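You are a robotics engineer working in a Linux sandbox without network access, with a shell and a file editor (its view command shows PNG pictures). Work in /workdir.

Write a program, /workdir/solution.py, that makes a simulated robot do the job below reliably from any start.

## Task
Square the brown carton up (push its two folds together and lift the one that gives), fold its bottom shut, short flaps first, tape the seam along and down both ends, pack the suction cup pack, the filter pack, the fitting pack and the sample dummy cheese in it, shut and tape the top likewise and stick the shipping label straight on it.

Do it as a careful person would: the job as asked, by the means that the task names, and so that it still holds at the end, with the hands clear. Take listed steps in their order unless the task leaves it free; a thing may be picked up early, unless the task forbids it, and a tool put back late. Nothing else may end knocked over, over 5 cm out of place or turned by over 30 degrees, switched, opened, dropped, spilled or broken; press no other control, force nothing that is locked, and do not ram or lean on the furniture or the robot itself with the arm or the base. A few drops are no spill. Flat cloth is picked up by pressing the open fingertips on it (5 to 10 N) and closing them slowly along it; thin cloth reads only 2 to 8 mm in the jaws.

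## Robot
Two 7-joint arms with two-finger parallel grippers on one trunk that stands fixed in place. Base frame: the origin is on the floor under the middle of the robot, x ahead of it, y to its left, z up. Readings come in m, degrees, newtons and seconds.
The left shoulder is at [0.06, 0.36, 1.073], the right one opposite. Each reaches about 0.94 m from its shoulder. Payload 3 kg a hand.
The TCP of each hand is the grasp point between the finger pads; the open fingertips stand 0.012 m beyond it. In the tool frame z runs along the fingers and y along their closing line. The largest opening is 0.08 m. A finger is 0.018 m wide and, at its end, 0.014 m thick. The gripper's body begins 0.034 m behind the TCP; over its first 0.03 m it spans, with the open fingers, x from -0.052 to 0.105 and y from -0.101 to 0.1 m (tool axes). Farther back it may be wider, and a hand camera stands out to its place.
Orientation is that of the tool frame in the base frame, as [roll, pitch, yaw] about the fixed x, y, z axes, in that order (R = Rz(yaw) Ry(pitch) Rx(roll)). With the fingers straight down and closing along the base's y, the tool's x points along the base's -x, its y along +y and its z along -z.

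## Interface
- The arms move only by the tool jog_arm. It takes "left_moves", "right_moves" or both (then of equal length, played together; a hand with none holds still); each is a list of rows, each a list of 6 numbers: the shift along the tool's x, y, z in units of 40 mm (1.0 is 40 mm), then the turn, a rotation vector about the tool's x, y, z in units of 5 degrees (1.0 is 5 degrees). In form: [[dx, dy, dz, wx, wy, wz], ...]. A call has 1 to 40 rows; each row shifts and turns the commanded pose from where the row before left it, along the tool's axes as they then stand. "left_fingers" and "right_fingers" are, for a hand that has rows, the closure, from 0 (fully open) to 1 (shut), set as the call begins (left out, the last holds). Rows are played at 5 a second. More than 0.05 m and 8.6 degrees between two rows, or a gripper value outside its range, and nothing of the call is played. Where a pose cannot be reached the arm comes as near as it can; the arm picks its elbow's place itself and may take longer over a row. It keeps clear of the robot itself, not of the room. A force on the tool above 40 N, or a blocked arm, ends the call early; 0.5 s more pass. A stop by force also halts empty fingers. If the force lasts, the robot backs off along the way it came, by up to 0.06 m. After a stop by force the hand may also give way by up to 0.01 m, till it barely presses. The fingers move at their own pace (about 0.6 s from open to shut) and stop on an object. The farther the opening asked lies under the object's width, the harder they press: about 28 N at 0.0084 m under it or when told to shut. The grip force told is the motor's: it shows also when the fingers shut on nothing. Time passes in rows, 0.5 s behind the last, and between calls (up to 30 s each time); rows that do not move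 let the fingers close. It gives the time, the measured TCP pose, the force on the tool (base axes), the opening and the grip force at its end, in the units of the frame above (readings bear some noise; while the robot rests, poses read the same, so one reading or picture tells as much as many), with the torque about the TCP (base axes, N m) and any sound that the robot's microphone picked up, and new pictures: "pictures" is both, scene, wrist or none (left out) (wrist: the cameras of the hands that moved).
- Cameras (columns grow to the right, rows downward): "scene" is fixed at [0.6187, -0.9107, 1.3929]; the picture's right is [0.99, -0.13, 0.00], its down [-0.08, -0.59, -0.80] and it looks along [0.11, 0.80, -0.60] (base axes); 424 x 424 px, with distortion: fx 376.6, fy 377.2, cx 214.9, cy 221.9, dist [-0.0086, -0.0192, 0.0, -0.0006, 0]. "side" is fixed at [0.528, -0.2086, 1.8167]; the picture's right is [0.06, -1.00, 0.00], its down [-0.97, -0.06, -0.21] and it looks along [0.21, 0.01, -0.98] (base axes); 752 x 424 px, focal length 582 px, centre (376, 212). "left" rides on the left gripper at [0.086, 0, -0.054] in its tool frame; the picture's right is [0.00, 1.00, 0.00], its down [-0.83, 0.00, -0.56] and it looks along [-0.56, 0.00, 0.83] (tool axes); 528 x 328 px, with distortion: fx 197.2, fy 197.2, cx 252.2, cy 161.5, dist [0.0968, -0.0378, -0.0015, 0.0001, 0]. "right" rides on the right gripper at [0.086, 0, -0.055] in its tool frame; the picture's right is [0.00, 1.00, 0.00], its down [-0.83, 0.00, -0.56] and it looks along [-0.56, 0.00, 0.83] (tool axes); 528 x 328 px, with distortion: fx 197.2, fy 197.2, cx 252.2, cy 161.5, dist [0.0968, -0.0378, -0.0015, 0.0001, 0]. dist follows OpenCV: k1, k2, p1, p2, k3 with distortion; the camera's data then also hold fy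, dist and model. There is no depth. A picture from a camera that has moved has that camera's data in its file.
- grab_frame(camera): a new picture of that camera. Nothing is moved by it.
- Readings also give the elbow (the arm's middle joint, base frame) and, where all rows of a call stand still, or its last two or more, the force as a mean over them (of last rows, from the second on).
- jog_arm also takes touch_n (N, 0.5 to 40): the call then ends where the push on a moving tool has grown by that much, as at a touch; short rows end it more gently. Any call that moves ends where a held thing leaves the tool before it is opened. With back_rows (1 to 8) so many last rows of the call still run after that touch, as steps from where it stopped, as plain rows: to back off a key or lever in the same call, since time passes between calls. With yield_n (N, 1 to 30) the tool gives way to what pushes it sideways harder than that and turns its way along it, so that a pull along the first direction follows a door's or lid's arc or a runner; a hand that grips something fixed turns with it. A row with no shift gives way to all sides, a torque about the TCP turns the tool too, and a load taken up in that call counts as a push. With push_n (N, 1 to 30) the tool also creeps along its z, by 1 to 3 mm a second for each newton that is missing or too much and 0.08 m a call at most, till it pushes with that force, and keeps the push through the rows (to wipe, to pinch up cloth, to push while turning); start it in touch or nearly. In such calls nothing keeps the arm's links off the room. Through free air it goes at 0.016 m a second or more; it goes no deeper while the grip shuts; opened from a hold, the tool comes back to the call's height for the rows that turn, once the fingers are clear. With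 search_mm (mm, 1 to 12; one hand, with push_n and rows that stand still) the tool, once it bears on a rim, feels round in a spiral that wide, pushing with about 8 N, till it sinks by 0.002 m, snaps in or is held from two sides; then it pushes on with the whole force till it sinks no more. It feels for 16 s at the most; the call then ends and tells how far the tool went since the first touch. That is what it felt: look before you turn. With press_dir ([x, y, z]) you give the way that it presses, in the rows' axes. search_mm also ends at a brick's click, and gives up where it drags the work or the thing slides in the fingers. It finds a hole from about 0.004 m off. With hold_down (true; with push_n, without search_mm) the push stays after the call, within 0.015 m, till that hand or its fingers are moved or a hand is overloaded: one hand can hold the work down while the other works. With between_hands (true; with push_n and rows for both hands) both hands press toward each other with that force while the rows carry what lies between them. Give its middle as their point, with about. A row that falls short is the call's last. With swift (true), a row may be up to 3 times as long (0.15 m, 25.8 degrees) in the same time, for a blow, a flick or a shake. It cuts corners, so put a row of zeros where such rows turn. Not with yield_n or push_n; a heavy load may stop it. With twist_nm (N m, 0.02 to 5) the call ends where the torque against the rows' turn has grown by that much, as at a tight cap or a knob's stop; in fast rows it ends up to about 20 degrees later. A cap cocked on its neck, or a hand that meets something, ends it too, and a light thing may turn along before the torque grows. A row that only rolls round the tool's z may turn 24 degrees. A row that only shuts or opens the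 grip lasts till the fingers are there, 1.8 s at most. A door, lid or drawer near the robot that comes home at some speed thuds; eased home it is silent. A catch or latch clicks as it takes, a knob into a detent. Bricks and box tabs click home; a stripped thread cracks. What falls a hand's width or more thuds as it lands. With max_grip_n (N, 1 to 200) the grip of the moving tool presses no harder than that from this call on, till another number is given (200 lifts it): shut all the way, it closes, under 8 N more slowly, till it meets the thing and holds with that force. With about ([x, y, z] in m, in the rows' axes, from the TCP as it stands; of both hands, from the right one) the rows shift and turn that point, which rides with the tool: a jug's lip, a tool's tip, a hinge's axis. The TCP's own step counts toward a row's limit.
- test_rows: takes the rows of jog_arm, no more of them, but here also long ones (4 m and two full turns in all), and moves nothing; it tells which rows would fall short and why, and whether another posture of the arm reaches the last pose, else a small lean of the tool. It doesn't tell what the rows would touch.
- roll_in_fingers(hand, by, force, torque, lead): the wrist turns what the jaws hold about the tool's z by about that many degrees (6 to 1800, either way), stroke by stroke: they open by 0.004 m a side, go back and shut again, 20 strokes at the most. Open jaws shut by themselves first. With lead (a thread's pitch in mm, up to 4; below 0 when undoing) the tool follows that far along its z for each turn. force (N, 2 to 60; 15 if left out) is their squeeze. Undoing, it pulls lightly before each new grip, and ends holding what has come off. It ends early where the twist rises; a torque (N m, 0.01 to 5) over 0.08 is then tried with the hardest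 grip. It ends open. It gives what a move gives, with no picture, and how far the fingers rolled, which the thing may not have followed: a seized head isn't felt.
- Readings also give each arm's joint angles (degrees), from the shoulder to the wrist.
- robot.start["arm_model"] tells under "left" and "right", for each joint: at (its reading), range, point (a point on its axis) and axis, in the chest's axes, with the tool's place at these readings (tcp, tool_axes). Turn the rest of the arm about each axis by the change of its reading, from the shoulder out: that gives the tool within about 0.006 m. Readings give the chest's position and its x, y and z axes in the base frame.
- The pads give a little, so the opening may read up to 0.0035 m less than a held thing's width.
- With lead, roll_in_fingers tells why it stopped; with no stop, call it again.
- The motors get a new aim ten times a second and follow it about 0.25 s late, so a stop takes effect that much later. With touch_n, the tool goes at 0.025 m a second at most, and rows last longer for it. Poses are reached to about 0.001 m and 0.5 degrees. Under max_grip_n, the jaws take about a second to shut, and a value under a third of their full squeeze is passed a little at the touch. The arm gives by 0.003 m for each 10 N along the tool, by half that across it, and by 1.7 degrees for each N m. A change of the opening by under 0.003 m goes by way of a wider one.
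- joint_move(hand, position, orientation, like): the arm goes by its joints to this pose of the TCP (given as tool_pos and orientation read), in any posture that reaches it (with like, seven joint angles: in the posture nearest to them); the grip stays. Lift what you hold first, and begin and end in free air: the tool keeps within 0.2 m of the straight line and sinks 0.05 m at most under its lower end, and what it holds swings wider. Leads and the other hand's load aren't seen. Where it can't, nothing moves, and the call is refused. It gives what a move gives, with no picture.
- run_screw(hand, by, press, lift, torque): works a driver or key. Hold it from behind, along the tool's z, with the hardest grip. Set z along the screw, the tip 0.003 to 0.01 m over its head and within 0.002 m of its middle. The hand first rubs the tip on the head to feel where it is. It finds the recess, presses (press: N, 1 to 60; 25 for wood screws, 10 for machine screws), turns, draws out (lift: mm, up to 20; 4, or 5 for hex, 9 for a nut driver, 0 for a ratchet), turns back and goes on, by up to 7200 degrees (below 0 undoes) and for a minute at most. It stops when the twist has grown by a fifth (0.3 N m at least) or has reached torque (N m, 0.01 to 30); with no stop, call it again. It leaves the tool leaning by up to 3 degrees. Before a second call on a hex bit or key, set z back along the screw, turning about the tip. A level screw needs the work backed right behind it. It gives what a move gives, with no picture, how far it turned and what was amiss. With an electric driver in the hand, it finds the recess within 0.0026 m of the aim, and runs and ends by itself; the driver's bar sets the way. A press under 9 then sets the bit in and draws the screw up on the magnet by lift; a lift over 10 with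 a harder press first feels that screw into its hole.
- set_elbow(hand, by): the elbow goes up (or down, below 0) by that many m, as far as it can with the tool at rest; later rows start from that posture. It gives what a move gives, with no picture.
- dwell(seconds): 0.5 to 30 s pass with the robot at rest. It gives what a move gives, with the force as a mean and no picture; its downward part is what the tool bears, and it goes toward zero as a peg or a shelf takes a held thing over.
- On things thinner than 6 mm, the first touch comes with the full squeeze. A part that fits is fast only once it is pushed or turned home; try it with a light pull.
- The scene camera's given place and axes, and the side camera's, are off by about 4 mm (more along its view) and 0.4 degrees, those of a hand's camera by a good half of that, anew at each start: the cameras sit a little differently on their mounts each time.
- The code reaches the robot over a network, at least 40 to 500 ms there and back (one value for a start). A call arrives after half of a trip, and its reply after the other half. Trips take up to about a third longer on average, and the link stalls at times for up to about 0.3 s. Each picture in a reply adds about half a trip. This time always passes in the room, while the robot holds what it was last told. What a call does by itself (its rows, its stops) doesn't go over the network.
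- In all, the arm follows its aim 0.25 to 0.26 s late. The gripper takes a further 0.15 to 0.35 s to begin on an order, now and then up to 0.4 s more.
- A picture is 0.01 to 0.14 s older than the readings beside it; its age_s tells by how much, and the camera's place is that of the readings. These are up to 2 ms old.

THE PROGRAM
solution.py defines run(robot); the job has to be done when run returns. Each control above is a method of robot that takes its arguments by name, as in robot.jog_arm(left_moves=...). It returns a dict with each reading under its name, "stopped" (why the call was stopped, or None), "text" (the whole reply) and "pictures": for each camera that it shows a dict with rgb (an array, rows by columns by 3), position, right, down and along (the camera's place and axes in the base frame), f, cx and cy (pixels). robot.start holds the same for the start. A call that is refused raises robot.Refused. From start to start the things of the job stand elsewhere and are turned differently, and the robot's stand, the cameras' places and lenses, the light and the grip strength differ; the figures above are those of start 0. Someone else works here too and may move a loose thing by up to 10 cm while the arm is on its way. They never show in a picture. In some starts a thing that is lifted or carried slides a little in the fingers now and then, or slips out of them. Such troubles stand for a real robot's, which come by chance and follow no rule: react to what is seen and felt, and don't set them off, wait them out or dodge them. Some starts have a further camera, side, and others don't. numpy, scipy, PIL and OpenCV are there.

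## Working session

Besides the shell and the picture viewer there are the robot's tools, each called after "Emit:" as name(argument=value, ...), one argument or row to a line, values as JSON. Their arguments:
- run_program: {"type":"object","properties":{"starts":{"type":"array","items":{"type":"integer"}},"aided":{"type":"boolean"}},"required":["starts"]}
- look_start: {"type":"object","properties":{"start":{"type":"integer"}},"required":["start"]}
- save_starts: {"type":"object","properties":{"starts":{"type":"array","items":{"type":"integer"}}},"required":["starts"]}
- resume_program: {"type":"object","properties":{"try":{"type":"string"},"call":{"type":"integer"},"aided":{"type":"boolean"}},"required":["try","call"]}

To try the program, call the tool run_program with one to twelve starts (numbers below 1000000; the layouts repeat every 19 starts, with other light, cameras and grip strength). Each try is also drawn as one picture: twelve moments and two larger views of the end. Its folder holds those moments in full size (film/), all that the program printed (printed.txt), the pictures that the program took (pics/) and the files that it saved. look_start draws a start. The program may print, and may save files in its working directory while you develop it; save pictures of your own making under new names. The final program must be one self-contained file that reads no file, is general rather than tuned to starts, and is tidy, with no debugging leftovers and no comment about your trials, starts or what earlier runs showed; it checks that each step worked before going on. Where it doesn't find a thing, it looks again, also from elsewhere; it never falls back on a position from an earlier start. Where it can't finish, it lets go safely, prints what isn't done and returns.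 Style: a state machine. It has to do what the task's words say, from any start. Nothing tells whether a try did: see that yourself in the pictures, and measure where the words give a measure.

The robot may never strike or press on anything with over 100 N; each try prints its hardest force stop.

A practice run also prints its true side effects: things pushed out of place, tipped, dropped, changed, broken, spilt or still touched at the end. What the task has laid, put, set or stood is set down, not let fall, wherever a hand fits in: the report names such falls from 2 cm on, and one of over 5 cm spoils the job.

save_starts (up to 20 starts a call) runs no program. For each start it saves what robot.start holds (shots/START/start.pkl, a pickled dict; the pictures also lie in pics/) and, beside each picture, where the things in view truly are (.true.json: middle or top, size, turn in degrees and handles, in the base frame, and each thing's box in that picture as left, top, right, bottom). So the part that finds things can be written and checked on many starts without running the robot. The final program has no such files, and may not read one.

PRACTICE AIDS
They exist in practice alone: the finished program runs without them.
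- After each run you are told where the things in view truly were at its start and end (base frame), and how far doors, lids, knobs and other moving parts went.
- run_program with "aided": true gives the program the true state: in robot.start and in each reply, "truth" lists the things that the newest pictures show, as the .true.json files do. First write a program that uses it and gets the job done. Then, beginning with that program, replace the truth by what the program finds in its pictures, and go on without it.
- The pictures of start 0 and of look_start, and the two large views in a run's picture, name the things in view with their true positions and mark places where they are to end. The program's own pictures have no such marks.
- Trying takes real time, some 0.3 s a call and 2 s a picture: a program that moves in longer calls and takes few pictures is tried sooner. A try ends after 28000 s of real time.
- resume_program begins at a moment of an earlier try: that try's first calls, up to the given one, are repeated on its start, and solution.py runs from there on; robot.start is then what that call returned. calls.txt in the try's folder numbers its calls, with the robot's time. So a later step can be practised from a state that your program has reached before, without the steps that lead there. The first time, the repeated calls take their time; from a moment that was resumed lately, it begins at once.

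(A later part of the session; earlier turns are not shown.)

```bash
cd /workdir; for s in 93 95 96 97 98; do echo "=== $s"; sed -n '/DROP/,$p' runs/056_start$s/log.txt | grep -v '^ *$' | cut -c1-200 | grep -E 'STATE|PRINT|DROP|fallen|BUG' | head -40; done
```

```text
=== 93
DROP ('aim_gun', 0, 0.63) 24 38
PRINT aim_gun: the held thing left the tool (injected)
STATE return_gun call 88 t=271 04:26:55
STATE fetch_gun call 96 t=282 04:27:16
# 103 look right ['see_fallen_gun', 'look_from']
    fallen gun None ([[0.926, -0.266, 0.761]], -107.0, 176)
# 105 look right ['see_fallen_gun', 'look_from']
    fallen gun (array([ 0.92 , -0.261]), -107, -1) ([[0.926, -0.266, 0.761]], -107.0, 176)
# 107 look right ['see_fallen_gun', 'look_from']
    fallen gun (array([ 0.92 , -0.261]), -107, -1) ([[0.926, -0.266, 0.761]], -107.0, 176)
STATE fetch_gun call 113 t=328 04:28:05
# 117 look right ['see_fallen_gun', 'look_from']
    fallen gun (array([ 0.753, -0.478]), -107, -1) ([[0.756, -0.48, 0.761]], -107.0, 176)
# 119 look right ['see_fallen_gun', 'look_from']
    fallen gun (array([ 0.753, -0.478]), -107, -1) ([[0.756, -0.48, 0.761]], -107.0, 176)
PRINT fetch_gun: stopped in row 28 (right hand): the held thing left the tool; the commanded pose is now the measured one
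STATE fetch_gun call 126 t=361 04:28:39
# 130 look right ['see_fallen_gun', 'look_from']
    fallen gun (array([ 0.563, -0.317]), -12, -1) ([[0.567, -0.305, 0.76]], -5.0, 176)
# 132 look right ['see_fallen_gun', 'look_from']
    fallen gun (array([ 0.565, -0.304]), -5, -1) ([[0.567, -0.305, 0.76]], -5.0, 176)
STATE fetch_gun call 138 t=397 04:29:14
# 142 look right ['see_fallen_gun', 'look_from']
    fallen gun (array([ 0.626, -0.549]), -6, -1) ([[0.627, -0.549, 0.761]], -6.0, 176)
# 144 look right ['see_fallen_gun', 'look_from']
    fallen gun (array([ 0.626, -0.549]), -6, -1) ([[0.627, -0.549, 0.761]], -6.0, 176)
STATE fetch_gun call 155 t=453 04:30:20
# 159 look right ['see_fallen_gun', 'look_from']
    fallen gun (array([ 0.633 , -0.5622]), 1, 1) ([[0.632, -0.562, 0.769]], 0.0, 0)
# 161 look right ['see_fallen_gun', 'look_from']
    fallen gun (array([ 0.633, -0.561]), 0, 1) ([[0.632, -0.562, 0.769]], 0.0, 0)
STATE fold_right_flap call 161 t=462 04:30:34
STATE hold_flaps call 164 t=474 04:30:45
STATE take_gun call 169 t=487 04:31:06
STATE aim_gun call 175 t=505 04:31:33
PRINT aim_gun: stopped in row 8 (right hand): the held thing left the tool; the commanded pose is now the measured one
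STATE return_gun call 176 t=507 04:31:36
STATE take_gun call 178 t=510 04:31:42
STATE aim_gun call 184 t=525 04:32:05
STATE tape_far_half call 192 t=542 04:32:44
=== 95
DROP ('tape_far_half', -1, 1) 12 12
PRINT tape_far_half: the held thing left the tool (injected)
STATE shift_hold call 141 t=388 04:28:51
STATE tape_near_half call 144 t=397 04:29:02
STATE cut_tape call 150 t=415 04:29:30
PRINT cut_tape: the tape gun's roller has missed the carton
STATE cut_tape call 152 t=421 04:29:38
PRINT cut_tape: the tape gun's roller has missed the carton
STATE cut_tape call 154 t=428 04:29:49
PRINT cut_tape: the tape gun's roller has missed the carton
STATE cut_tape call 156 t=435 04:30:01
PRINT cut_tape: the tape gun's roller has missed the carton
STATE cut_tape call 158 t=442 04:30:12
PRINT cut_tape: the tape gun's roller has missed the carton
PRINT Not done: shut and tape its bottom; pack the suction cup pack; pack the filter pack; pack the fitting pack; pack the sample dummy cheese; shut and tape its top; stick the label on; put the tape 
=== 96
DROP ('aim_gun', 0, 0.55) 17 31
PRINT aim_gun: the held thing left the tool (injected)
STATE return_gun call 116 t=311 04:27:11
STATE fetch_gun call 124 t=323 04:27:34
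# 131 look right ['see_fallen_gun', 'look_from']
    fallen gun None ([[0.898, -0.294, 0.761]], -114.0, 176)
# 133 look right ['see_fallen_gun', 'look_from']
    fallen gun (array([ 0.895, -0.288]), -112, -1) None
# 135 look right ['see_fallen_gun', 'look_from']
    fallen gun (array([ 0.895, -0.288]), -112, -1) ([[0.898, -0.294, 0.761]], -114.0, 176)
STATE fetch_gun call 141 t=366 04:28:21
# 145 look right ['see_fallen_gun', 'look_from']
    fallen gun (array([ 0.753, -0.463]), -109, -1) ([[0.756, -0.464, 0.761]], -110.0, 176)
# 147 look right ['see_fallen_gun', 'look_from']
    fallen gun (array([ 0.755, -0.46 ]), -110, -1) ([[0.756, -0.464, 0.761]], -110.0, 176)
STATE fetch_gun call 153 t=392 04:28:48
# 157 look right ['see_fallen_gun', 'look_from']
    fallen gun (array([ 0.758, -0.467]), -109, -1) ([[0.759, -0.473, 0.761]], -110.0, 176)
# 159 look right ['see_fallen_gun', 'look_from']
    fallen gun (array([ 0.758, -0.472]), -110, -1) ([[0.759, -0.473, 0.761]], -110.0, 176)
STATE fetch_gun call 165 t=418 04:29:14
# 169 look right ['see_fallen_gun', 'look_from']
    fallen gun (array([ 0.759, -0.467]), -110, -1) ([[0.76, -0.473, 0.761]], -111.0, 176)
# 171 look right ['see_fallen_gun', 'look_from']
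    fallen gun (array([ 0.759, -0.472]), -110, -1) ([[0.76, -0.473, 0.761]], -111.0, 176)
STATE fetch_gun call 177 t=443 04:29:43
# 181 look right ['see_fallen_gun', 'look_from']
    fallen gun (array([ 0.757, -0.47 ]), -110, -1) ([[0.758, -0.475, 0.761]], -111.0, 176)
# 183 look right ['see_fallen_gun', 'look_from']
    fallen gun (array([ 0.757, -0.472]), -110, -1) ([[0.758, -0.475, 0.761]], -111.0, 176)
STATE fetch_gun call 189 t=471 04:30:11
# 193 look right ['see_fallen_gun', 'look_from']
    fallen gun (array([ 0.756, -0.473]), -111, -1) ([[0.758, -0.476, 0.761]], -111.0, 176)
# 195 look right ['see_fallen_gun', 'look_from']
    fallen gun (array([ 0.757, -0.473]), -111, -1) ([[0.758, -0.476, 0.761]], -111.0, 176)
STATE fetch_gun call 201 t=499 04:30:39
# 205 look right ['see_fallen_gun', 'look_from']
    fallen gun (array([ 0.757, -0.473]), -111, -1) ([[0.76, -0.474, 0.761]], -112.0, 176)
# 207 look right ['see_fallen_gun', 'look_from']
    fallen gun (array([ 0.759, -0.472]), -111, -1) ([[0.76, -0.474, 0.761]], -112.0, 176)
=== 97
DROP ('aim_gun', 0, 0.7) 21 30
PRINT aim_gun: the held thing left the tool (injected)
STATE return_gun call 89 t=257 04:25:47
STATE fetch_gun call 97 t=269 04:26:09
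# 104 look right ['see_fallen_gun', 'look_from']
    fallen gun (array([ 0.982, -0.458]), -157, -1) ([[0.98, -0.461, 0.761]], -157.0, 176)
# 106 look right ['see_fallen_gun', 'look_from']
    fallen gun (array([ 0.98 , -0.456]), -156, -1) ([[0.98, -0.461, 0.761]], -157.0, 176)
STATE fetch_gun call 112 t=307 04:26:50
# 117 look right ['see_fallen_gun', 'look_from']
    fallen gun (array([ 0.807, -0.488]), -157, -1) ([[0.809, -0.488, 0.761]], -157.0, 176)
# 119 look right ['see_fallen_gun', 'look_from']
    fallen gun (array([ 0.809, -0.486]), -157, -1) ([[0.809, -0.488, 0.761]], -157.0, 176)
STATE fetch_gun call 125 t=336 04:27:23
# 129 look right ['see_fallen_gun', 'look_from']
    fallen gun (array([ 0.807, -0.499]), -157, -1) ([[0.809, -0.498, 0.761]], -157.0, 176)
# 131 look right ['see_fallen_gun', 'look_from']
    fallen gun (array([ 0.808, -0.497]), -157, -1) ([[0.809, -0.498, 0.761]], -157.0, 176)
STATE fetch_gun call 137 t=363 04:27:54
# 141 look right ['see_fallen_gun', 'look_from']
    fallen gun (array([ 0.811, -0.494]), -157, -1) ([[0.812, -0.495, 0.761]], -157.0, 176)
# 143 look right ['see_fallen_gun', 'look_from']
    fallen gun (array([ 0.812, -0.493]), -156, -1) ([[0.812, -0.495, 0.761]], -157.0, 176)
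STATE fetch_gun call 149 t=390 04:28:23
# 153 look right ['see_fallen_gun', 'look_from']
    fallen gun (array([ 0.807, -0.495]), -157, -1) ([[0.81, -0.495, 0.761]], -157.0, 176)
# 155 look right ['see_fallen_gun', 'look_from']
    fallen gun (array([ 0.809, -0.493]), -156, -1) ([[0.81, -0.495, 0.761]], -157.0, 176)
STATE fetch_gun call 161 t=416 04:28:53
# 165 look right ['see_fallen_gun', 'look_from']
    fallen gun (array([ 0.806, -0.493]), -157, -1) ([[0.808, -0.493, 0.761]], -157.0, 176)
# 167 look right ['see_fallen_gun', 'look_from']
    fallen gun (array([ 0.807, -0.491]), -156, -1) ([[0.808, -0.493, 0.761]], -157.0, 176)
STATE fetch_gun call 173 t=443 04:29:21
# 177 look right ['see_fallen_gun', 'look_from']
    fallen gun (array([ 0.808, -0.497]), -157, -1) ([[0.809, -0.497, 0.761]], -156.0, 176)
# 179 look right ['see_fallen_gun', 'look_from']
    fallen gun (array([ 0.807, -0.496]), -156, -1) ([[0.809, -0.497, 0.761]], -156.0, 176)
STATE fetch_gun call 185 t=470 04:29:51
# 189 look right ['see_fallen_gun', 'look_from']
=== 98
DROP ('aim_gun', 0, 0.85) 32 38
PRINT aim_gun: the held thing left the tool (injected)
STATE return_gun call 147 t=422 04:29:13
STATE fetch_gun call 155 t=435 04:29:35
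# 162 look right ['see_fallen_gun', 'look_from']
    fallen gun (array([ 0.968, -0.167]), -118, -1) None
# 164 look right ['see_fallen_gun', 'look_from']
    fallen gun (array([ 0.965, -0.163]), -120, -1) None
STATE fetch_gun call 171 t=487 04:30:27
# 175 look right ['see_fallen_gun', 'look_from']
    fallen gun (array([ 0.737, -0.514]), -101, -1) ([[0.742, -0.515, 0.761]], -102.0, 176)
# 177 look right ['see_fallen_gun', 'look_from']
    fallen gun (array([ 0.737, -0.514]), -101, -1) ([[0.742, -0.515, 0.761]], -102.0, 176)
STATE fetch_gun call 183 t=518 04:31:00
# 187 look right ['see_fallen_gun', 'look_from']
    fallen gun (array([ 0.743, -0.556]), -101, -1) ([[0.747, -0.56, 0.761]], -102.0, 176)
# 189 look right ['see_fallen_gun', 'look_from']
    fallen gun (array([ 0.743, -0.556]), -101, -1) ([[0.747, -0.56, 0.761]], -102.0, 176)
STATE fetch_gun call 199 t=568 04:32:02
# 203 look right ['see_fallen_gun', 'look_from']
    fallen gun (array([ 0.633 , -0.6432]), 1, 1) ([[0.634, -0.644, 0.769]], 0.0, 0)
# 205 look right ['see_fallen_gun', 'look_from']
    fallen gun (array([ 0.634 , -0.6432]), 1, 1) ([[0.634, -0.644, 0.769]], 0.0, 0)
STATE fold_right_flap call 205 t=578 04:32:15
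STATE hold_flaps call 208 t=590 04:32:24
PRINT hold_flaps: the long flaps don't go down level
STATE hold_flaps call 214 t=608 04:32:47
PRINT hold_flaps: the shut carton is not to be seen
PRINT while letting go: a pose was out of reach
STATE hold_flaps call 222 t=629 04:33:15
PRINT hold_flaps: a pose was out of reach
PRINT while letting go: a pose was out of reach
PRINT while letting go: a pose was out of reach
STATE hold_flaps call 226 t=635 04:33:19
PRINT hold_flaps: a pose was out of reach
PRINT Not done: shut and tape its bottom; pack the suction cup pack; pack the filter pack; pack the fitting pack; pack the sample dummy cheese; shut and tape its top; stick the label on; put the tape 
```

```bash
cd /workdir && grep -n "def \|^class " src/p5_plan.py src/p3_find.py src/p4_box.py src/p2_shot.py | cut -c1-170; sed -n '/def presses/,$p' src/p5_plan.py | head -120
```

```text
src/p5_plan.py:4:class Solid(NamedTuple):
src/p5_plan.py:10:    def gap(self, points):
src/p5_plan.py:15:def block(place, a, b, top):
src/p5_plan.py:20:def footprint(place, a, b, pitch=0.01):
src/p5_plan.py:26:def hand_points(pose, opening):
src/p5_plan.py:36:class Grip(NamedTuple):
src/p5_plan.py:43:    def opening(self):
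src/p5_plan.py:47:    def closure(self):
src/p5_plan.py:50:    def moved(self, old, new):
src/p5_plan.py:55:class Site:
src/p5_plan.py:61:    def __init__(self, arms, table, shots, items, carton, gun, label):
src/p5_plan.py:80:    def _distance(self, mask):
src/p5_plan.py:83:    def _lookup(self, image, points):
src/p5_plan.py:87:    def fixed(self):
src/p5_plan.py:94:    def loose(self, but=None):
src/p5_plan.py:97:    def supposing(self, items):
src/p5_plan.py:103:    def shut_in(self, item, box):
src/p5_plan.py:108:    def open_box(self, box):
src/p5_plan.py:113:    def sheet(self):
src/p5_plan.py:116:    def gap(self, points, solids):
src/p5_plan.py:122:    def crowding(self, points, margin):
src/p5_plan.py:125:    def room(self, hand, poses, opening, solids):
src/p5_plan.py:135:    def work_spot(self):
src/p5_plan.py:137:        def cost(box):
src/p5_plan.py:147:    def squaring_spot(self):
src/p5_plan.py:149:        def cost(sheet):
src/p5_plan.py:162:    def slide_route(self, goal):
src/p5_plan.py:164:        def route(aside, turned):
src/p5_plan.py:169:        def cost(places):
src/p5_plan.py:177:    def work_zone(self, box, sheet):
src/p5_plan.py:185:    def _ranked(self, options, solids):
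src/p5_plan.py:196:    def pinches(self, item, solids):
src/p5_plan.py:212:    def presses(self, top, solids, hands=HANDS):
src/p5_plan.py:222:    def _packing_poses(self, item, spots, yaws):
src/p5_plan.py:231:    def packing_grip(self, item, box):
src/p5_plan.py:239:    def _free_places(self, item, keep_off, turns):
src/p5_plan.py:252:    def carry(self, item, box, keep_off, solids, to_pack):
src/p5_plan.py:276:    def low_way(self, item, grip, goal, solids):
src/p5_plan.py:286:    def slide(self, item, keep_off, solids, anyhow=True):
src/p5_plan.py:308:    def gun_slide(self, gun, face, goal, solids):
src/p5_plan.py:317:    def gun_turn(self, gun, face, goal, solids):
src/p5_plan.py:319:        def pinch(place, tilt, camera):
src/p5_plan.py:331:    def label_grip(self, hand):
src/p5_plan.py:336:    def label_plan(self, box, spare):
src/p3_find.py:4:class Place(NamedTuple):
src/p3_find.py:11:    def along(self):
src/p3_find.py:15:    def across(self):
src/p3_find.py:18:    def at(self, a, b=0.0, h=0.0):
src/p3_find.py:21:    def outside(self, points, half):
src/p3_find.py:28:class Stencil:
src/p3_find.py:31:    def __init__(self, reach, pitch, yaw):
src/p3_find.py:35:    def box(self, half_a, half_b, a=0.0, b=0.0):
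src/p3_find.py:40:    def disc(self, radius):
src/p3_find.py:44:class Pattern(NamedTuple):
src/p3_find.py:52:    def _best(self, shot, centre, half, pitch, yaws):
src/p3_find.py:68:    def find(self, shots, centre, half, yaws=None):
src/p3_find.py:78:class Item:
src/p3_find.py:81:    def __init__(self, name, size, depth, aside, draw):
src/p3_find.py:87:    def half(self):
src/p3_find.py:91:    def spans(self):
src/p3_find.py:95:    def round(self):
src/p3_find.py:99:    def on_end(self):
src/p3_find.py:102:    def find(self, shots, centre, half):
src/p3_find.py:111:class Cheese(Item):
src/p3_find.py:114:    def __init__(self, name):
src/p3_find.py:117:    def find_tumbled(self, shots, centre, half):
src/p3_find.py:121:    def glimpsed(self, shot, points):
src/p3_find.py:125:class Pack(Item):
src/p3_find.py:128:    def __init__(self, name, size, tint, depth):
src/p3_find.py:132:    def outlines(self, shot):
src/p3_find.py:141:    def find_tumbled(self, shots, centre, half):
src/p3_find.py:147:        def misfit(guess, size, shot, reaches):
src/p3_find.py:161:    def glimpsed(self, shot, points):
src/p3_find.py:166:def draw_pack(size, tint, s):
src/p3_find.py:174:def draw_bare_cheese(s):
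src/p3_find.py:179:def draw_cheese(s):
src/p3_find.py:185:def draw_flat_carton(s):
src/p3_find.py:193:def draw_label(s):
src/p3_find.py:199:def draw_label_on_feeder(s):
src/p3_find.py:203:def draw_label_end(s):
src/p3_find.py:209:def draw_hub(s):
src/p3_find.py:214:def draw_head(s):
src/p3_find.py:218:def draw_handle(s):
src/p3_find.py:236:def find_gun(shots, centre, half):
src/p3_find.py:246:def find_fallen_gun(shots, centre, half):
src/p3_find.py:258:def find_roller(shot, expected, across):
src/p4_box.py:5:class Edge(NamedTuple):
src/p4_box.py:11:    def points(self, yaw, skew):
src/p4_box.py:16:    def contrast(self, shot, grid, yaw, skew):
src/p4_box.py:33:def find_box(shot, box, skew, flaps, reach):
src/p4_box.py:57:def tape_contrast(shot, box, stations):
src/p2_shot.py:4:def level_grid(centre, half, pitch):
src/p2_shot.py:10:class Shot:
src/p2_shot.py:25:    def __init__(self, picture, tool, mount=(0.0, 0.0, 0.0)):
src/p2_shot.py:38:    def _lens(self, local):
src/p2_shot.py:47:    def pixels(self, points):
src/p2_shot.py:50:    def _beside_fingers(self):
src/p2_shot.py:62:    def hide(self, corners):
src/p2_shot.py:67:    def _pad(self, side, mount):
src/p2_shot.py:70:    def find_mount(self, other):
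src/p2_shot.py:72:        def slopes(image):
src/p2_shot.py:95:    def sample(self, image, points):
src/p2_shot.py:100:    def wood(self, table):
src/p2_shot.py:107:    def balance(self, wood):
src/p2_shot.py:111:    def map(self, name):
    def presses(self, top, solids, hands=HANDS):
        """Ways for these hands to set a corner of their fingertips on this point of a thing's top."""
        options = []
        for lean, toward in [(0, 0)] + [(lean, toward) for lean in (12, 22, 32) for toward in range(0, 360, 30)]:
            for spin in range(0, 360, 30):
                R = rot(heading(toward), lean) @ frame(-Z, heading(spin))
                corner = np.array([*(-np.clip(10 * R[2, :2], -1, 1) * (0.009, 0.016)), TIP])
                options += [(lean, Grip(hand, Pose(top - R @ corner, R), 0.0)) for hand in hands]
        return self._ranked(options, solids)

    def _packing_poses(self, item, spots, yaws):
        """For each place of an item the upright poses that pinch it across, as packing needs them."""
        turns = np.arange(0, 360, 30) if item.round else np.array([0, 180])
        ways = np.radians(np.asarray(yaws, float)[:, None] + turns)
        ways = np.stack([np.cos(ways), np.sin(ways), 0 * ways], axis=-1)
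        points = np.asarray(spots)[:, None] - item.aside * ways + (item.size[2] - item.depth + TIP) * Z
        R = np.stack([-ways, np.cross(Z, ways), 0 * ways - Z], axis=-1)
        return Pose(points.reshape(-1, 3), R.reshape(-1, 3, 3))

    def packing_grip(self, item, box):
        place = self.items[item]
        if item.on_end:
            return None
        options = [(0, Grip("right", Pose(p, R), item.size[1]))
                   for p, R in zip(*self._packing_poses(item, [place.p], [place.yaw]))]
        return next(iter(self._ranked(options, self.loose(item) + self.open_box(box))), None)

    def _free_places(self, item, keep_off, turns):
        """Middles and turns with which the item would lie on the table, clear of all else; and its room there."""
        place = self.items[item]
        spots = level_grid((0.72, 0.12, self.table), (0.18, 0.24), 0.012).reshape(-1, 3)
        spots = spots[self._lookup(self.inset, spots) > item.half[1]]
        found = []
        for turn in turns:
            rims = spots[:, None] + footprint(Place(0 * X, place.yaw + turn), *item.spans, 0.025)
            room = np.minimum(self.gap(rims, self.fixed() + self.loose(item)), self._lookup(self.inset, rims))
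            free = np.minimum(room - 0.014, np.min([solid.gap(rims) for solid in keep_off], axis=0)).min(axis=1) > 0
            found.append((spots[free], np.full(free.sum(), turn), room.min(axis=1)[free]))
        return [np.concatenate(part) for part in zip(*found)]

    def carry(self, item, box, keep_off, solids, to_pack):
        """A pinch and a new place for an item: near, and if need be or can be ready for packing."""
        place, others = self.items[item], self.loose(item)
        spots, turns, rooms = self._free_places(item, keep_off, range(-82, 83, 15))
        if not len(spots):
            return None
        poses = self._packing_poses(item, spots, place.yaw + turns)
        opening = Grip("right", None, item.size[1]).opening
        ready = np.minimum(self.room("right", poses, opening, others + self.open_box(box)) - 0.004,
                           self.arms.slack("right", poses.up(0.09)) - 0.006).reshape(len(spots), -1).max(axis=1)
        costs = (np.linalg.norm(spots - place.p, axis=1) + np.abs(turns) / 3000 - 4 * np.minimum(rooms, 0.04)
                 + np.where(ready > 0, -10 * np.minimum(ready, 0.015), 0.4 + 2 * np.maximum(0.08 - spots[:, 1], 0)))
        order = [i for i in np.argsort(costs) if ready[i] > 0 or not to_pack]
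        spins = Rotation.from_rotvec(np.radians(turns)[:, None] * Z).as_matrix()
        grips = self.pinches(item, solids)
        for part in (order[:300], order[300:2500]):
            for grip in [g for hand in HANDS for g in [g for g in grips if g.hand == hand][:24:4]] if part else []:
                ends = Pose(spots[part] + spins[part] @ (grip.pose.p - place.p), spins[part] @ grip.pose.R)
                fits = self.room(grip.hand, ends, grip.opening, others + solids) > 0
                if fits.any():
                    best = part[fits.argmax()]
                    return grip, Place(spots[best], place.yaw + turns[best])
        return None

    def low_way(self, item, grip, goal, solids):
        """Whether an item can be carried straight to goal, just above the other items."""
        old, others = self.items[item], self.loose(item) + solids
        turn = wrap(goal.yaw - old.yaw, 180)
        places = [Place(old.p + f * (goal.p - old.p), old.yaw + f * turn) for f in np.linspace(0, 1, 12)]
        poses = stack([grip.moved(old, place).pose.up(LIFT) for place in places])
        under = np.vstack([footprint(place, *item.spans) for place in places]) + LIFT * Z
        clear = self.gap(under, self.fixed() + others).min() > 0.008
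        return clear and self.room(grip.hand, poses, grip.opening, others).min() > 0

    def slide(self, item, keep_off, solids, anyhow=True):
        """A press and a new place for an item that no pinch can take away: one where a pinch can, or else roomier."""
        place, others = self.items[item], self.fixed() + self.loose(item) + keep_off
        rim = footprint(place, *item.spans, 0.012)
        least = min(self.gap(rim, others).min() - 0.002, 0.008)
        options = []
        for step in [length * heading(k) for length in (0.05, 0.08, 0.11, 0.14) for k in range(0, 360, 15)]:
            clear = all(self.gap(rim + f * step, others).min() > least for f in np.linspace(0.125, 1, 8))
            if clear and self._lookup(self.inset, rim + step).min() > 0.02:
                room = min(self.gap(rim + step + 0.05 * Z, others).min(), self.gap(rim + step, others).min() + 0.03)
                after = self.supposing({**self.items, item: Place(place.p + step, place.yaw)})
                freed = bool(after.pinches(item, solids))
                if freed or anyhow:
                    options.append((norm(place.p + step - (0.68, 0.1, self.table)) - 2 * min(room, 0.08) - freed, step))
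        grips = self.presses(place.at(0, 0, item.size[2]), self.loose(item) + solids)[:40]
        for _, step in sorted(options, key=lambda option: option[0]):
            for grip in grips:
                way = stack([grip.pose.shifted(f * step) for f in (0.33, 0.67, 1)])
                if self.room(grip.hand, way, grip.opening, self.loose(item) + solids).min() > 0:
                    return grip, Place(place.p + step, place.yaw)
        return None

    def gun_slide(self, gun, face, goal, solids):
        """A press on a fallen gun's head, and the hand's way that slides it past the carton and on to goal."""
        step = goal - gun.at(0.09)
        for grip in self.presses(gun.at(0.13, 0.02 * face, 0.058), solids, ["right"]):
            way = [grip.pose.shifted(f * step[1] * Y + max(3 * f - 2, 0) * step[0] * X) for f in np.linspace(0, 1, 7)]
            if self.room("right", stack(way), grip.opening, solids).min() > 0:
                return grip, way
        raise Setback("the right hand can't get at the fallen tape gun")

    def gun_turn(self, gun, face, goal, solids):
        """A pinch at the end of a fallen gun's handle, the gun's place at goal with its hub up, and the hand there."""
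        def pinch(place, tilt, camera):
            return Pose(place.at(-0.041, 0, 0.024), frame(place.along * sin(tilt) - Z * cos(tilt), camera * place.along))

        head = block(gun, (0.05, 0.25), (-0.085, 0.085), self.table + 0.06)
        for yaw, camera, tilt in product((0, -25), (-face, face), (12, 26, 0, -15)):
            place = Place(goal - 0.09 * heading(yaw), yaw)
            start, end = pinch(gun, tilt, camera), pinch(place, 15, camera * face)
            if all(self.room("right", stack([pose]), 0.05, things)[0] > 0
                   for pose, things in ((start, solids + [head]), (end, solids))):
                return Grip("right", start, 0.024), place, end
        return None

    def label_grip(self, hand):
```

```bash
cd /workdir && for s in 99 100 101 102; do echo "=== $s"; sed -n '/DROP/,$p' runs/056_start$s/log.txt | cut -c1-160 | grep -E 'STATE|PRINT|DROP|fallen gun|BUG' | uniq | head -42; done; grep -h "left the tool" runs/05[1-5]*/log.txt | grep PRINT | cut -c1-60 | sort | uniq -c
```

```text
=== 99
DROP ('aim_gun', 0, 1) 30 30
PRINT aim_gun: the held thing left the tool (injected)
STATE return_gun call 99 t=315 04:27:34
STATE fetch_gun call 107 t=328 04:27:59
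    fallen gun None None
PRINT fetch_gun: the tape gun is not to be seen
STATE fetch_gun call 125 t=368 04:28:43
    fallen gun None None
PRINT fetch_gun: the tape gun is not to be seen
STATE fetch_gun call 140 t=400 04:29:18
    fallen gun None None
PRINT fetch_gun: the tape gun is not to be seen
STATE fetch_gun call 155 t=432 04:29:53
    fallen gun None None
PRINT fetch_gun: the tape gun is not to be seen
STATE fetch_gun call 170 t=464 04:30:27
    fallen gun None None
PRINT fetch_gun: the tape gun is not to be seen
STATE fetch_gun call 185 t=496 04:31:03
    fallen gun None None
PRINT fetch_gun: the tape gun is not to be seen
STATE fetch_gun call 200 t=527 04:31:38
    fallen gun None None
PRINT fetch_gun: the tape gun is not to be seen
PRINT Not done: shut and tape its bottom; pack the suction cup pack; pack the filter pack; pack the fitting pack; pack the sample dummy cheese; shut and tape it
=== 100
DROP ('tape_far_half', -1, 0.7) 8 12
PRINT tape_far_half: the held thing left the tool (injected)
STATE fetch_gun call 148 t=381 04:29:35
    fallen gun None None
PRINT fetch_gun: the tape gun is not to be seen
STATE fetch_gun call 163 t=409 04:30:09
    fallen gun None None
PRINT fetch_gun: the tape gun is not to be seen
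STATE fetch_gun call 178 t=436 04:30:42
    fallen gun None None
PRINT fetch_gun: the tape gun is not to be seen
STATE fetch_gun call 193 t=464 04:31:18
    fallen gun None None
PRINT fetch_gun: the tape gun is not to be seen
STATE fetch_gun call 208 t=491 04:31:49
    fallen gun None None
PRINT fetch_gun: the tape gun is not to be seen
STATE fetch_gun call 223 t=518 04:32:23
    fallen gun None None
PRINT fetch_gun: the tape gun is not to be seen
PRINT Not done: shut and tape its bottom; pack the suction cup pack; pack the filter pack; pack the fitting pack; pack the sample dummy cheese; shut and tape it
=== 101
DROP ('aim_gun', 0, 0.45) 14 32
PRINT aim_gun: the held thing left the tool (injected)
STATE return_gun call 122 t=321 04:27:56
STATE fetch_gun call 130 t=331 04:28:15
    fallen gun None ([[0.789, -0.347, 0.908]], -68.0, 90)
    fallen gun (array([ 0.86 , -0.276]), -102, -1) ([[0.789, -0.347, 0.908]], -68.0, 90)
STATE fetch_gun call 147 t=371 04:29:01
    fallen gun None ([[0.79, -0.348, 0.908]], -68.0, 90)
    fallen gun (array([ 0.796, -0.308]), -79, -1) ([[0.79, -0.348, 0.908]], -68.0, 90)
STATE fetch_gun call 163 t=409 04:29:42
    fallen gun (array([ 0.756, -0.519]), -96, -1) ([[0.698, -0.561, 0.908]], -70.0, 90)
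    fallen gun (array([ 0.725, -0.525]), -84, -1) ([[0.698, -0.561, 0.908]], -70.0, 90)
PRINT fetch_gun: a hand met something on its way in
STATE fetch_gun call 175 t=437 04:30:13
    fallen gun (array([ 0.626, -0.427]), -59, -1) ([[0.622, -0.421, 0.772]], -64.0, 90)
    fallen gun (array([ 0.624, -0.427]), -63, -1) ([[0.622, -0.421, 0.772]], -64.0, 90)
STATE fetch_gun call 187 t=460 04:30:38
    fallen gun (array([ 0.589, -0.338]), -38, -1) ([[0.582, -0.32, 0.772]], -60.0, 90)
    fallen gun (array([ 0.587, -0.332]), -54, -1) ([[0.582, -0.32, 0.772]], -60.0, 90)
STATE fetch_gun call 199 t=489 04:31:10
    fallen gun (array([ 0.608, -0.343]), -19, -1) ([[0.583, -0.314, 0.772]], -56.0, 90)
    fallen gun (array([ 0.591, -0.329]), -51, -1) ([[0.583, -0.314, 0.772]], -56.0, 90)
STATE fetch_gun call 211 t=518 04:31:38
    fallen gun (array([ 0.596, -0.334]), -18, -1) ([[0.576, -0.307, 0.772]], -54.0, 90)
    fallen gun (array([ 0.587, -0.325]), -48, -1) ([[0.576, -0.307, 0.772]], -54.0, 90)
STATE fetch_gun call 223 t=545 04:32:06
    fallen gun None ([[0.571, -0.3, 0.772]], -51.0, 90)
    fallen gun (array([ 0.578, -0.309]), -49, -1) ([[0.571, -0.3, 0.772]], -51.0, 90)
    fallen gun (array([ 0.584, -0.317]), -41, -1) ([[0.571, -0.3, 0.772]], -51.0, 90)
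STATE fetch_gun call 237 t=577 04:32:41
    fallen gun None ([[0.534, -0.289, 0.759]], -29.0, 90)
    fallen gun (array([ 0.531, -0.309]), -21, -1) ([[0.534, -0.289, 0.759]], -29.0, 90)
    fallen gun (array([ 0.537, -0.296]), -27, -1) ([[0.534, -0.289, 0.759]], -29.0, 90)
STATE fetch_gun call 251 t=611 04:33:14
    fallen gun (array([ 0.545, -0.438]), -2, -1) ([[0.485, -0.431, 0.769]], -11.0, 0)
    fallen gun (array([ 0.4882, -0.4313]), -11, 1) ([[0.485, -0.431, 0.769]], -11.0, 0)
STATE fold_right_flap call 257 t=621 04:33:27
STATE hold_flaps call 260 t=632 04:33:35
PRINT hold_flaps: the long flaps don't go down level
STATE hold_flaps call 266 t=648 04:33:53
STATE take_gun call 271 t=660 04:34:11
STATE aim_gun call 277 t=676 04:34:35
=== 102
DROP ('return_gun', 0, 0.2) 6 32
PRINT return_gun: the held thing left the tool (injected)
STATE return_gun call 149 t=399 04:30:06
STATE fetch_gun call 157 t=410 04:30:21
    fallen gun (array([ 0.791, -0.356]), -169, -1) ([[0.865, -0.354, 0.772]], 180.0, 90)
    fallen gun (array([ 0.859, -0.356]), 179, -1) ([[0.865, -0.354, 0.772]], 180.0, 90)
STATE fetch_gun call 170 t=445 04:30:57
    fallen gun None ([[0.899, -0.359, 0.783]], -157.0, 90)
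    fallen gun (array([ 0.897, -0.366]), -150, -1) ([[0.899, -0.359, 0.783]], -157.0, 90)
STATE fetch_gun call 184 t=478 04:31:33
    fallen gun (array([ 0.893, -0.459]), -159, -1) ([[0.893, -0.457, 0.772]], -156.0, 90)
    fallen gun (array([ 0.883, -0.464]), -151, -1) ([[0.893, -0.457, 0.772]], -156.0, 90)
STATE fetch_gun call 196 t=502 04:32:00
    fallen gun None ([[0.981, -0.408, 0.782]], -154.0, 90)
    fallen gun (array([ 0.983, -0.415]), -141, -1) None
    fallen gun (array([ 0.983, -0.415]), -141, -1) ([[0.981, -0.408, 0.782]], -154.0, 90)
STATE fetch_gun call 210 t=536 04:32:39
    fallen gun (array([ 0.98 , -0.502]), 139, -1) ([[0.979, -0.499, 0.772]], 160.0, 90)
STATE fetch_gun call 222 t=568 04:33:09
    fallen gun (array([ 0.895, -0.561]), -165, -1) ([[0.839, -0.565, 0.908]], -174.0, 90)
STATE fetch_gun call 234 t=593 04:33:36
    fallen gun (array([ 0.885, -0.489]), -167, -1) ([[0.753, -0.536, 0.908]], -174.0, 90)
    fallen gun (array([ 0.845, -0.594]), 169, -1) ([[0.753, -0.536, 0.908]], -174.0, 90)
STATE fetch_gun call 246 t=615 04:33:58
    fallen gun (array([ 0.891, -0.564]), 164, -1) ([[0.893, -0.562, 0.772]], 169.0, 90)
    fallen gun (array([ 0.885, -0.562]), 169, -1) ([[0.893, -0.562, 0.772]], 169.0, 90)
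STATE fetch_gun call 258 t=639 04:34:23
    fallen gun (array([ 0.896, -0.567]), 167, -1) ([[0.902, -0.566, 0.772]], 172.0, 90)
    fallen gun (array([ 0.894, -0.567]), 173, -1) ([[0.902, -0.566, 0.772]], 172.0, 90)
STATE fetch_gun call 270 t=663 04:34:48
    fallen gun (array([ 0.964, -0.586]), 176, -1) ([[0.978, -0.584, 0.772]], 178.0, 90)
    fallen gun (array([ 0.967, -0.587]), -178, -1) ([[0.978, -0.584, 0.772]], 178.0, 90)
STATE fetch_gun call 282 t=689 04:35:15
    fallen gun None ([[1.089, -0.597, 0.772]], 178.0, 90)
    fallen gun None None
PRINT fetch_gun: the tape gun is not to be seen
STATE fetch_gun call 297 t=719 04:35:48
    fallen gun None ([[1.089, -0.597, 0.772]], 178.0, 90)
    fallen gun None None
PRINT fetch_gun: the tape gun is not to be seen
STATE fetch_gun call 312 t=748 04:36:21
    fallen gun None ([[1.089, -0.597, 0.772]], 178.0, 90)
      1 PRINT aim_gun: stopped in row 10 (right hand): the held thin
      2 PRINT aim_gun: stopped in row 7 (right hand): the held thing
      2 PRINT aim_gun: stopped in row 8 (right hand): the held thing
      1 PRINT clear_room: stopped in row 4 (left hand): the held thi
      1 PRINT pack: stopped in row 10 (right hand): the held thing l
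      1 PRINT pack: stopped in row 12 (right hand): the held thing l
      4 PRINT pack: stopped in row 4 (left hand): the held thing lef
      1 PRINT pack: stopped in row 4 (right hand): the held thing le
      1 PRINT pack: stopped in row 5 (right hand): the held thing le
      1 PRINT pack: stopped in row 7 (left hand): the held thing lef
      1 PRINT pack: stopped in row 7 (right hand): the held thing le
      1 PRINT pack: stopped in row 8 (right hand): the held thing le
      1 PRINT pack: stopped in row 9 (left hand): the held thing lef
      1 PRINT return_gun: stopped in row 1 (right hand): the held th
      1 PRINT return_gun: stopped in row 15 (right hand): the held t
      1 PRINT return_gun: stopped in row 19 (right hand): the held t
      1 PRINT take_gun: stopped in row 12 (right hand): the held thi
      1 PRINT take_gun: stopped in row 14 (right hand): the held thi
      2 PRINT take_gun: stopped in row 17 (right hand): the held thi
      1 PRINT take_gun: stopped in row 8 (right hand): the held thin
      1 PRINT tape_far_half: stopped in row 9 (right hand): the held
```

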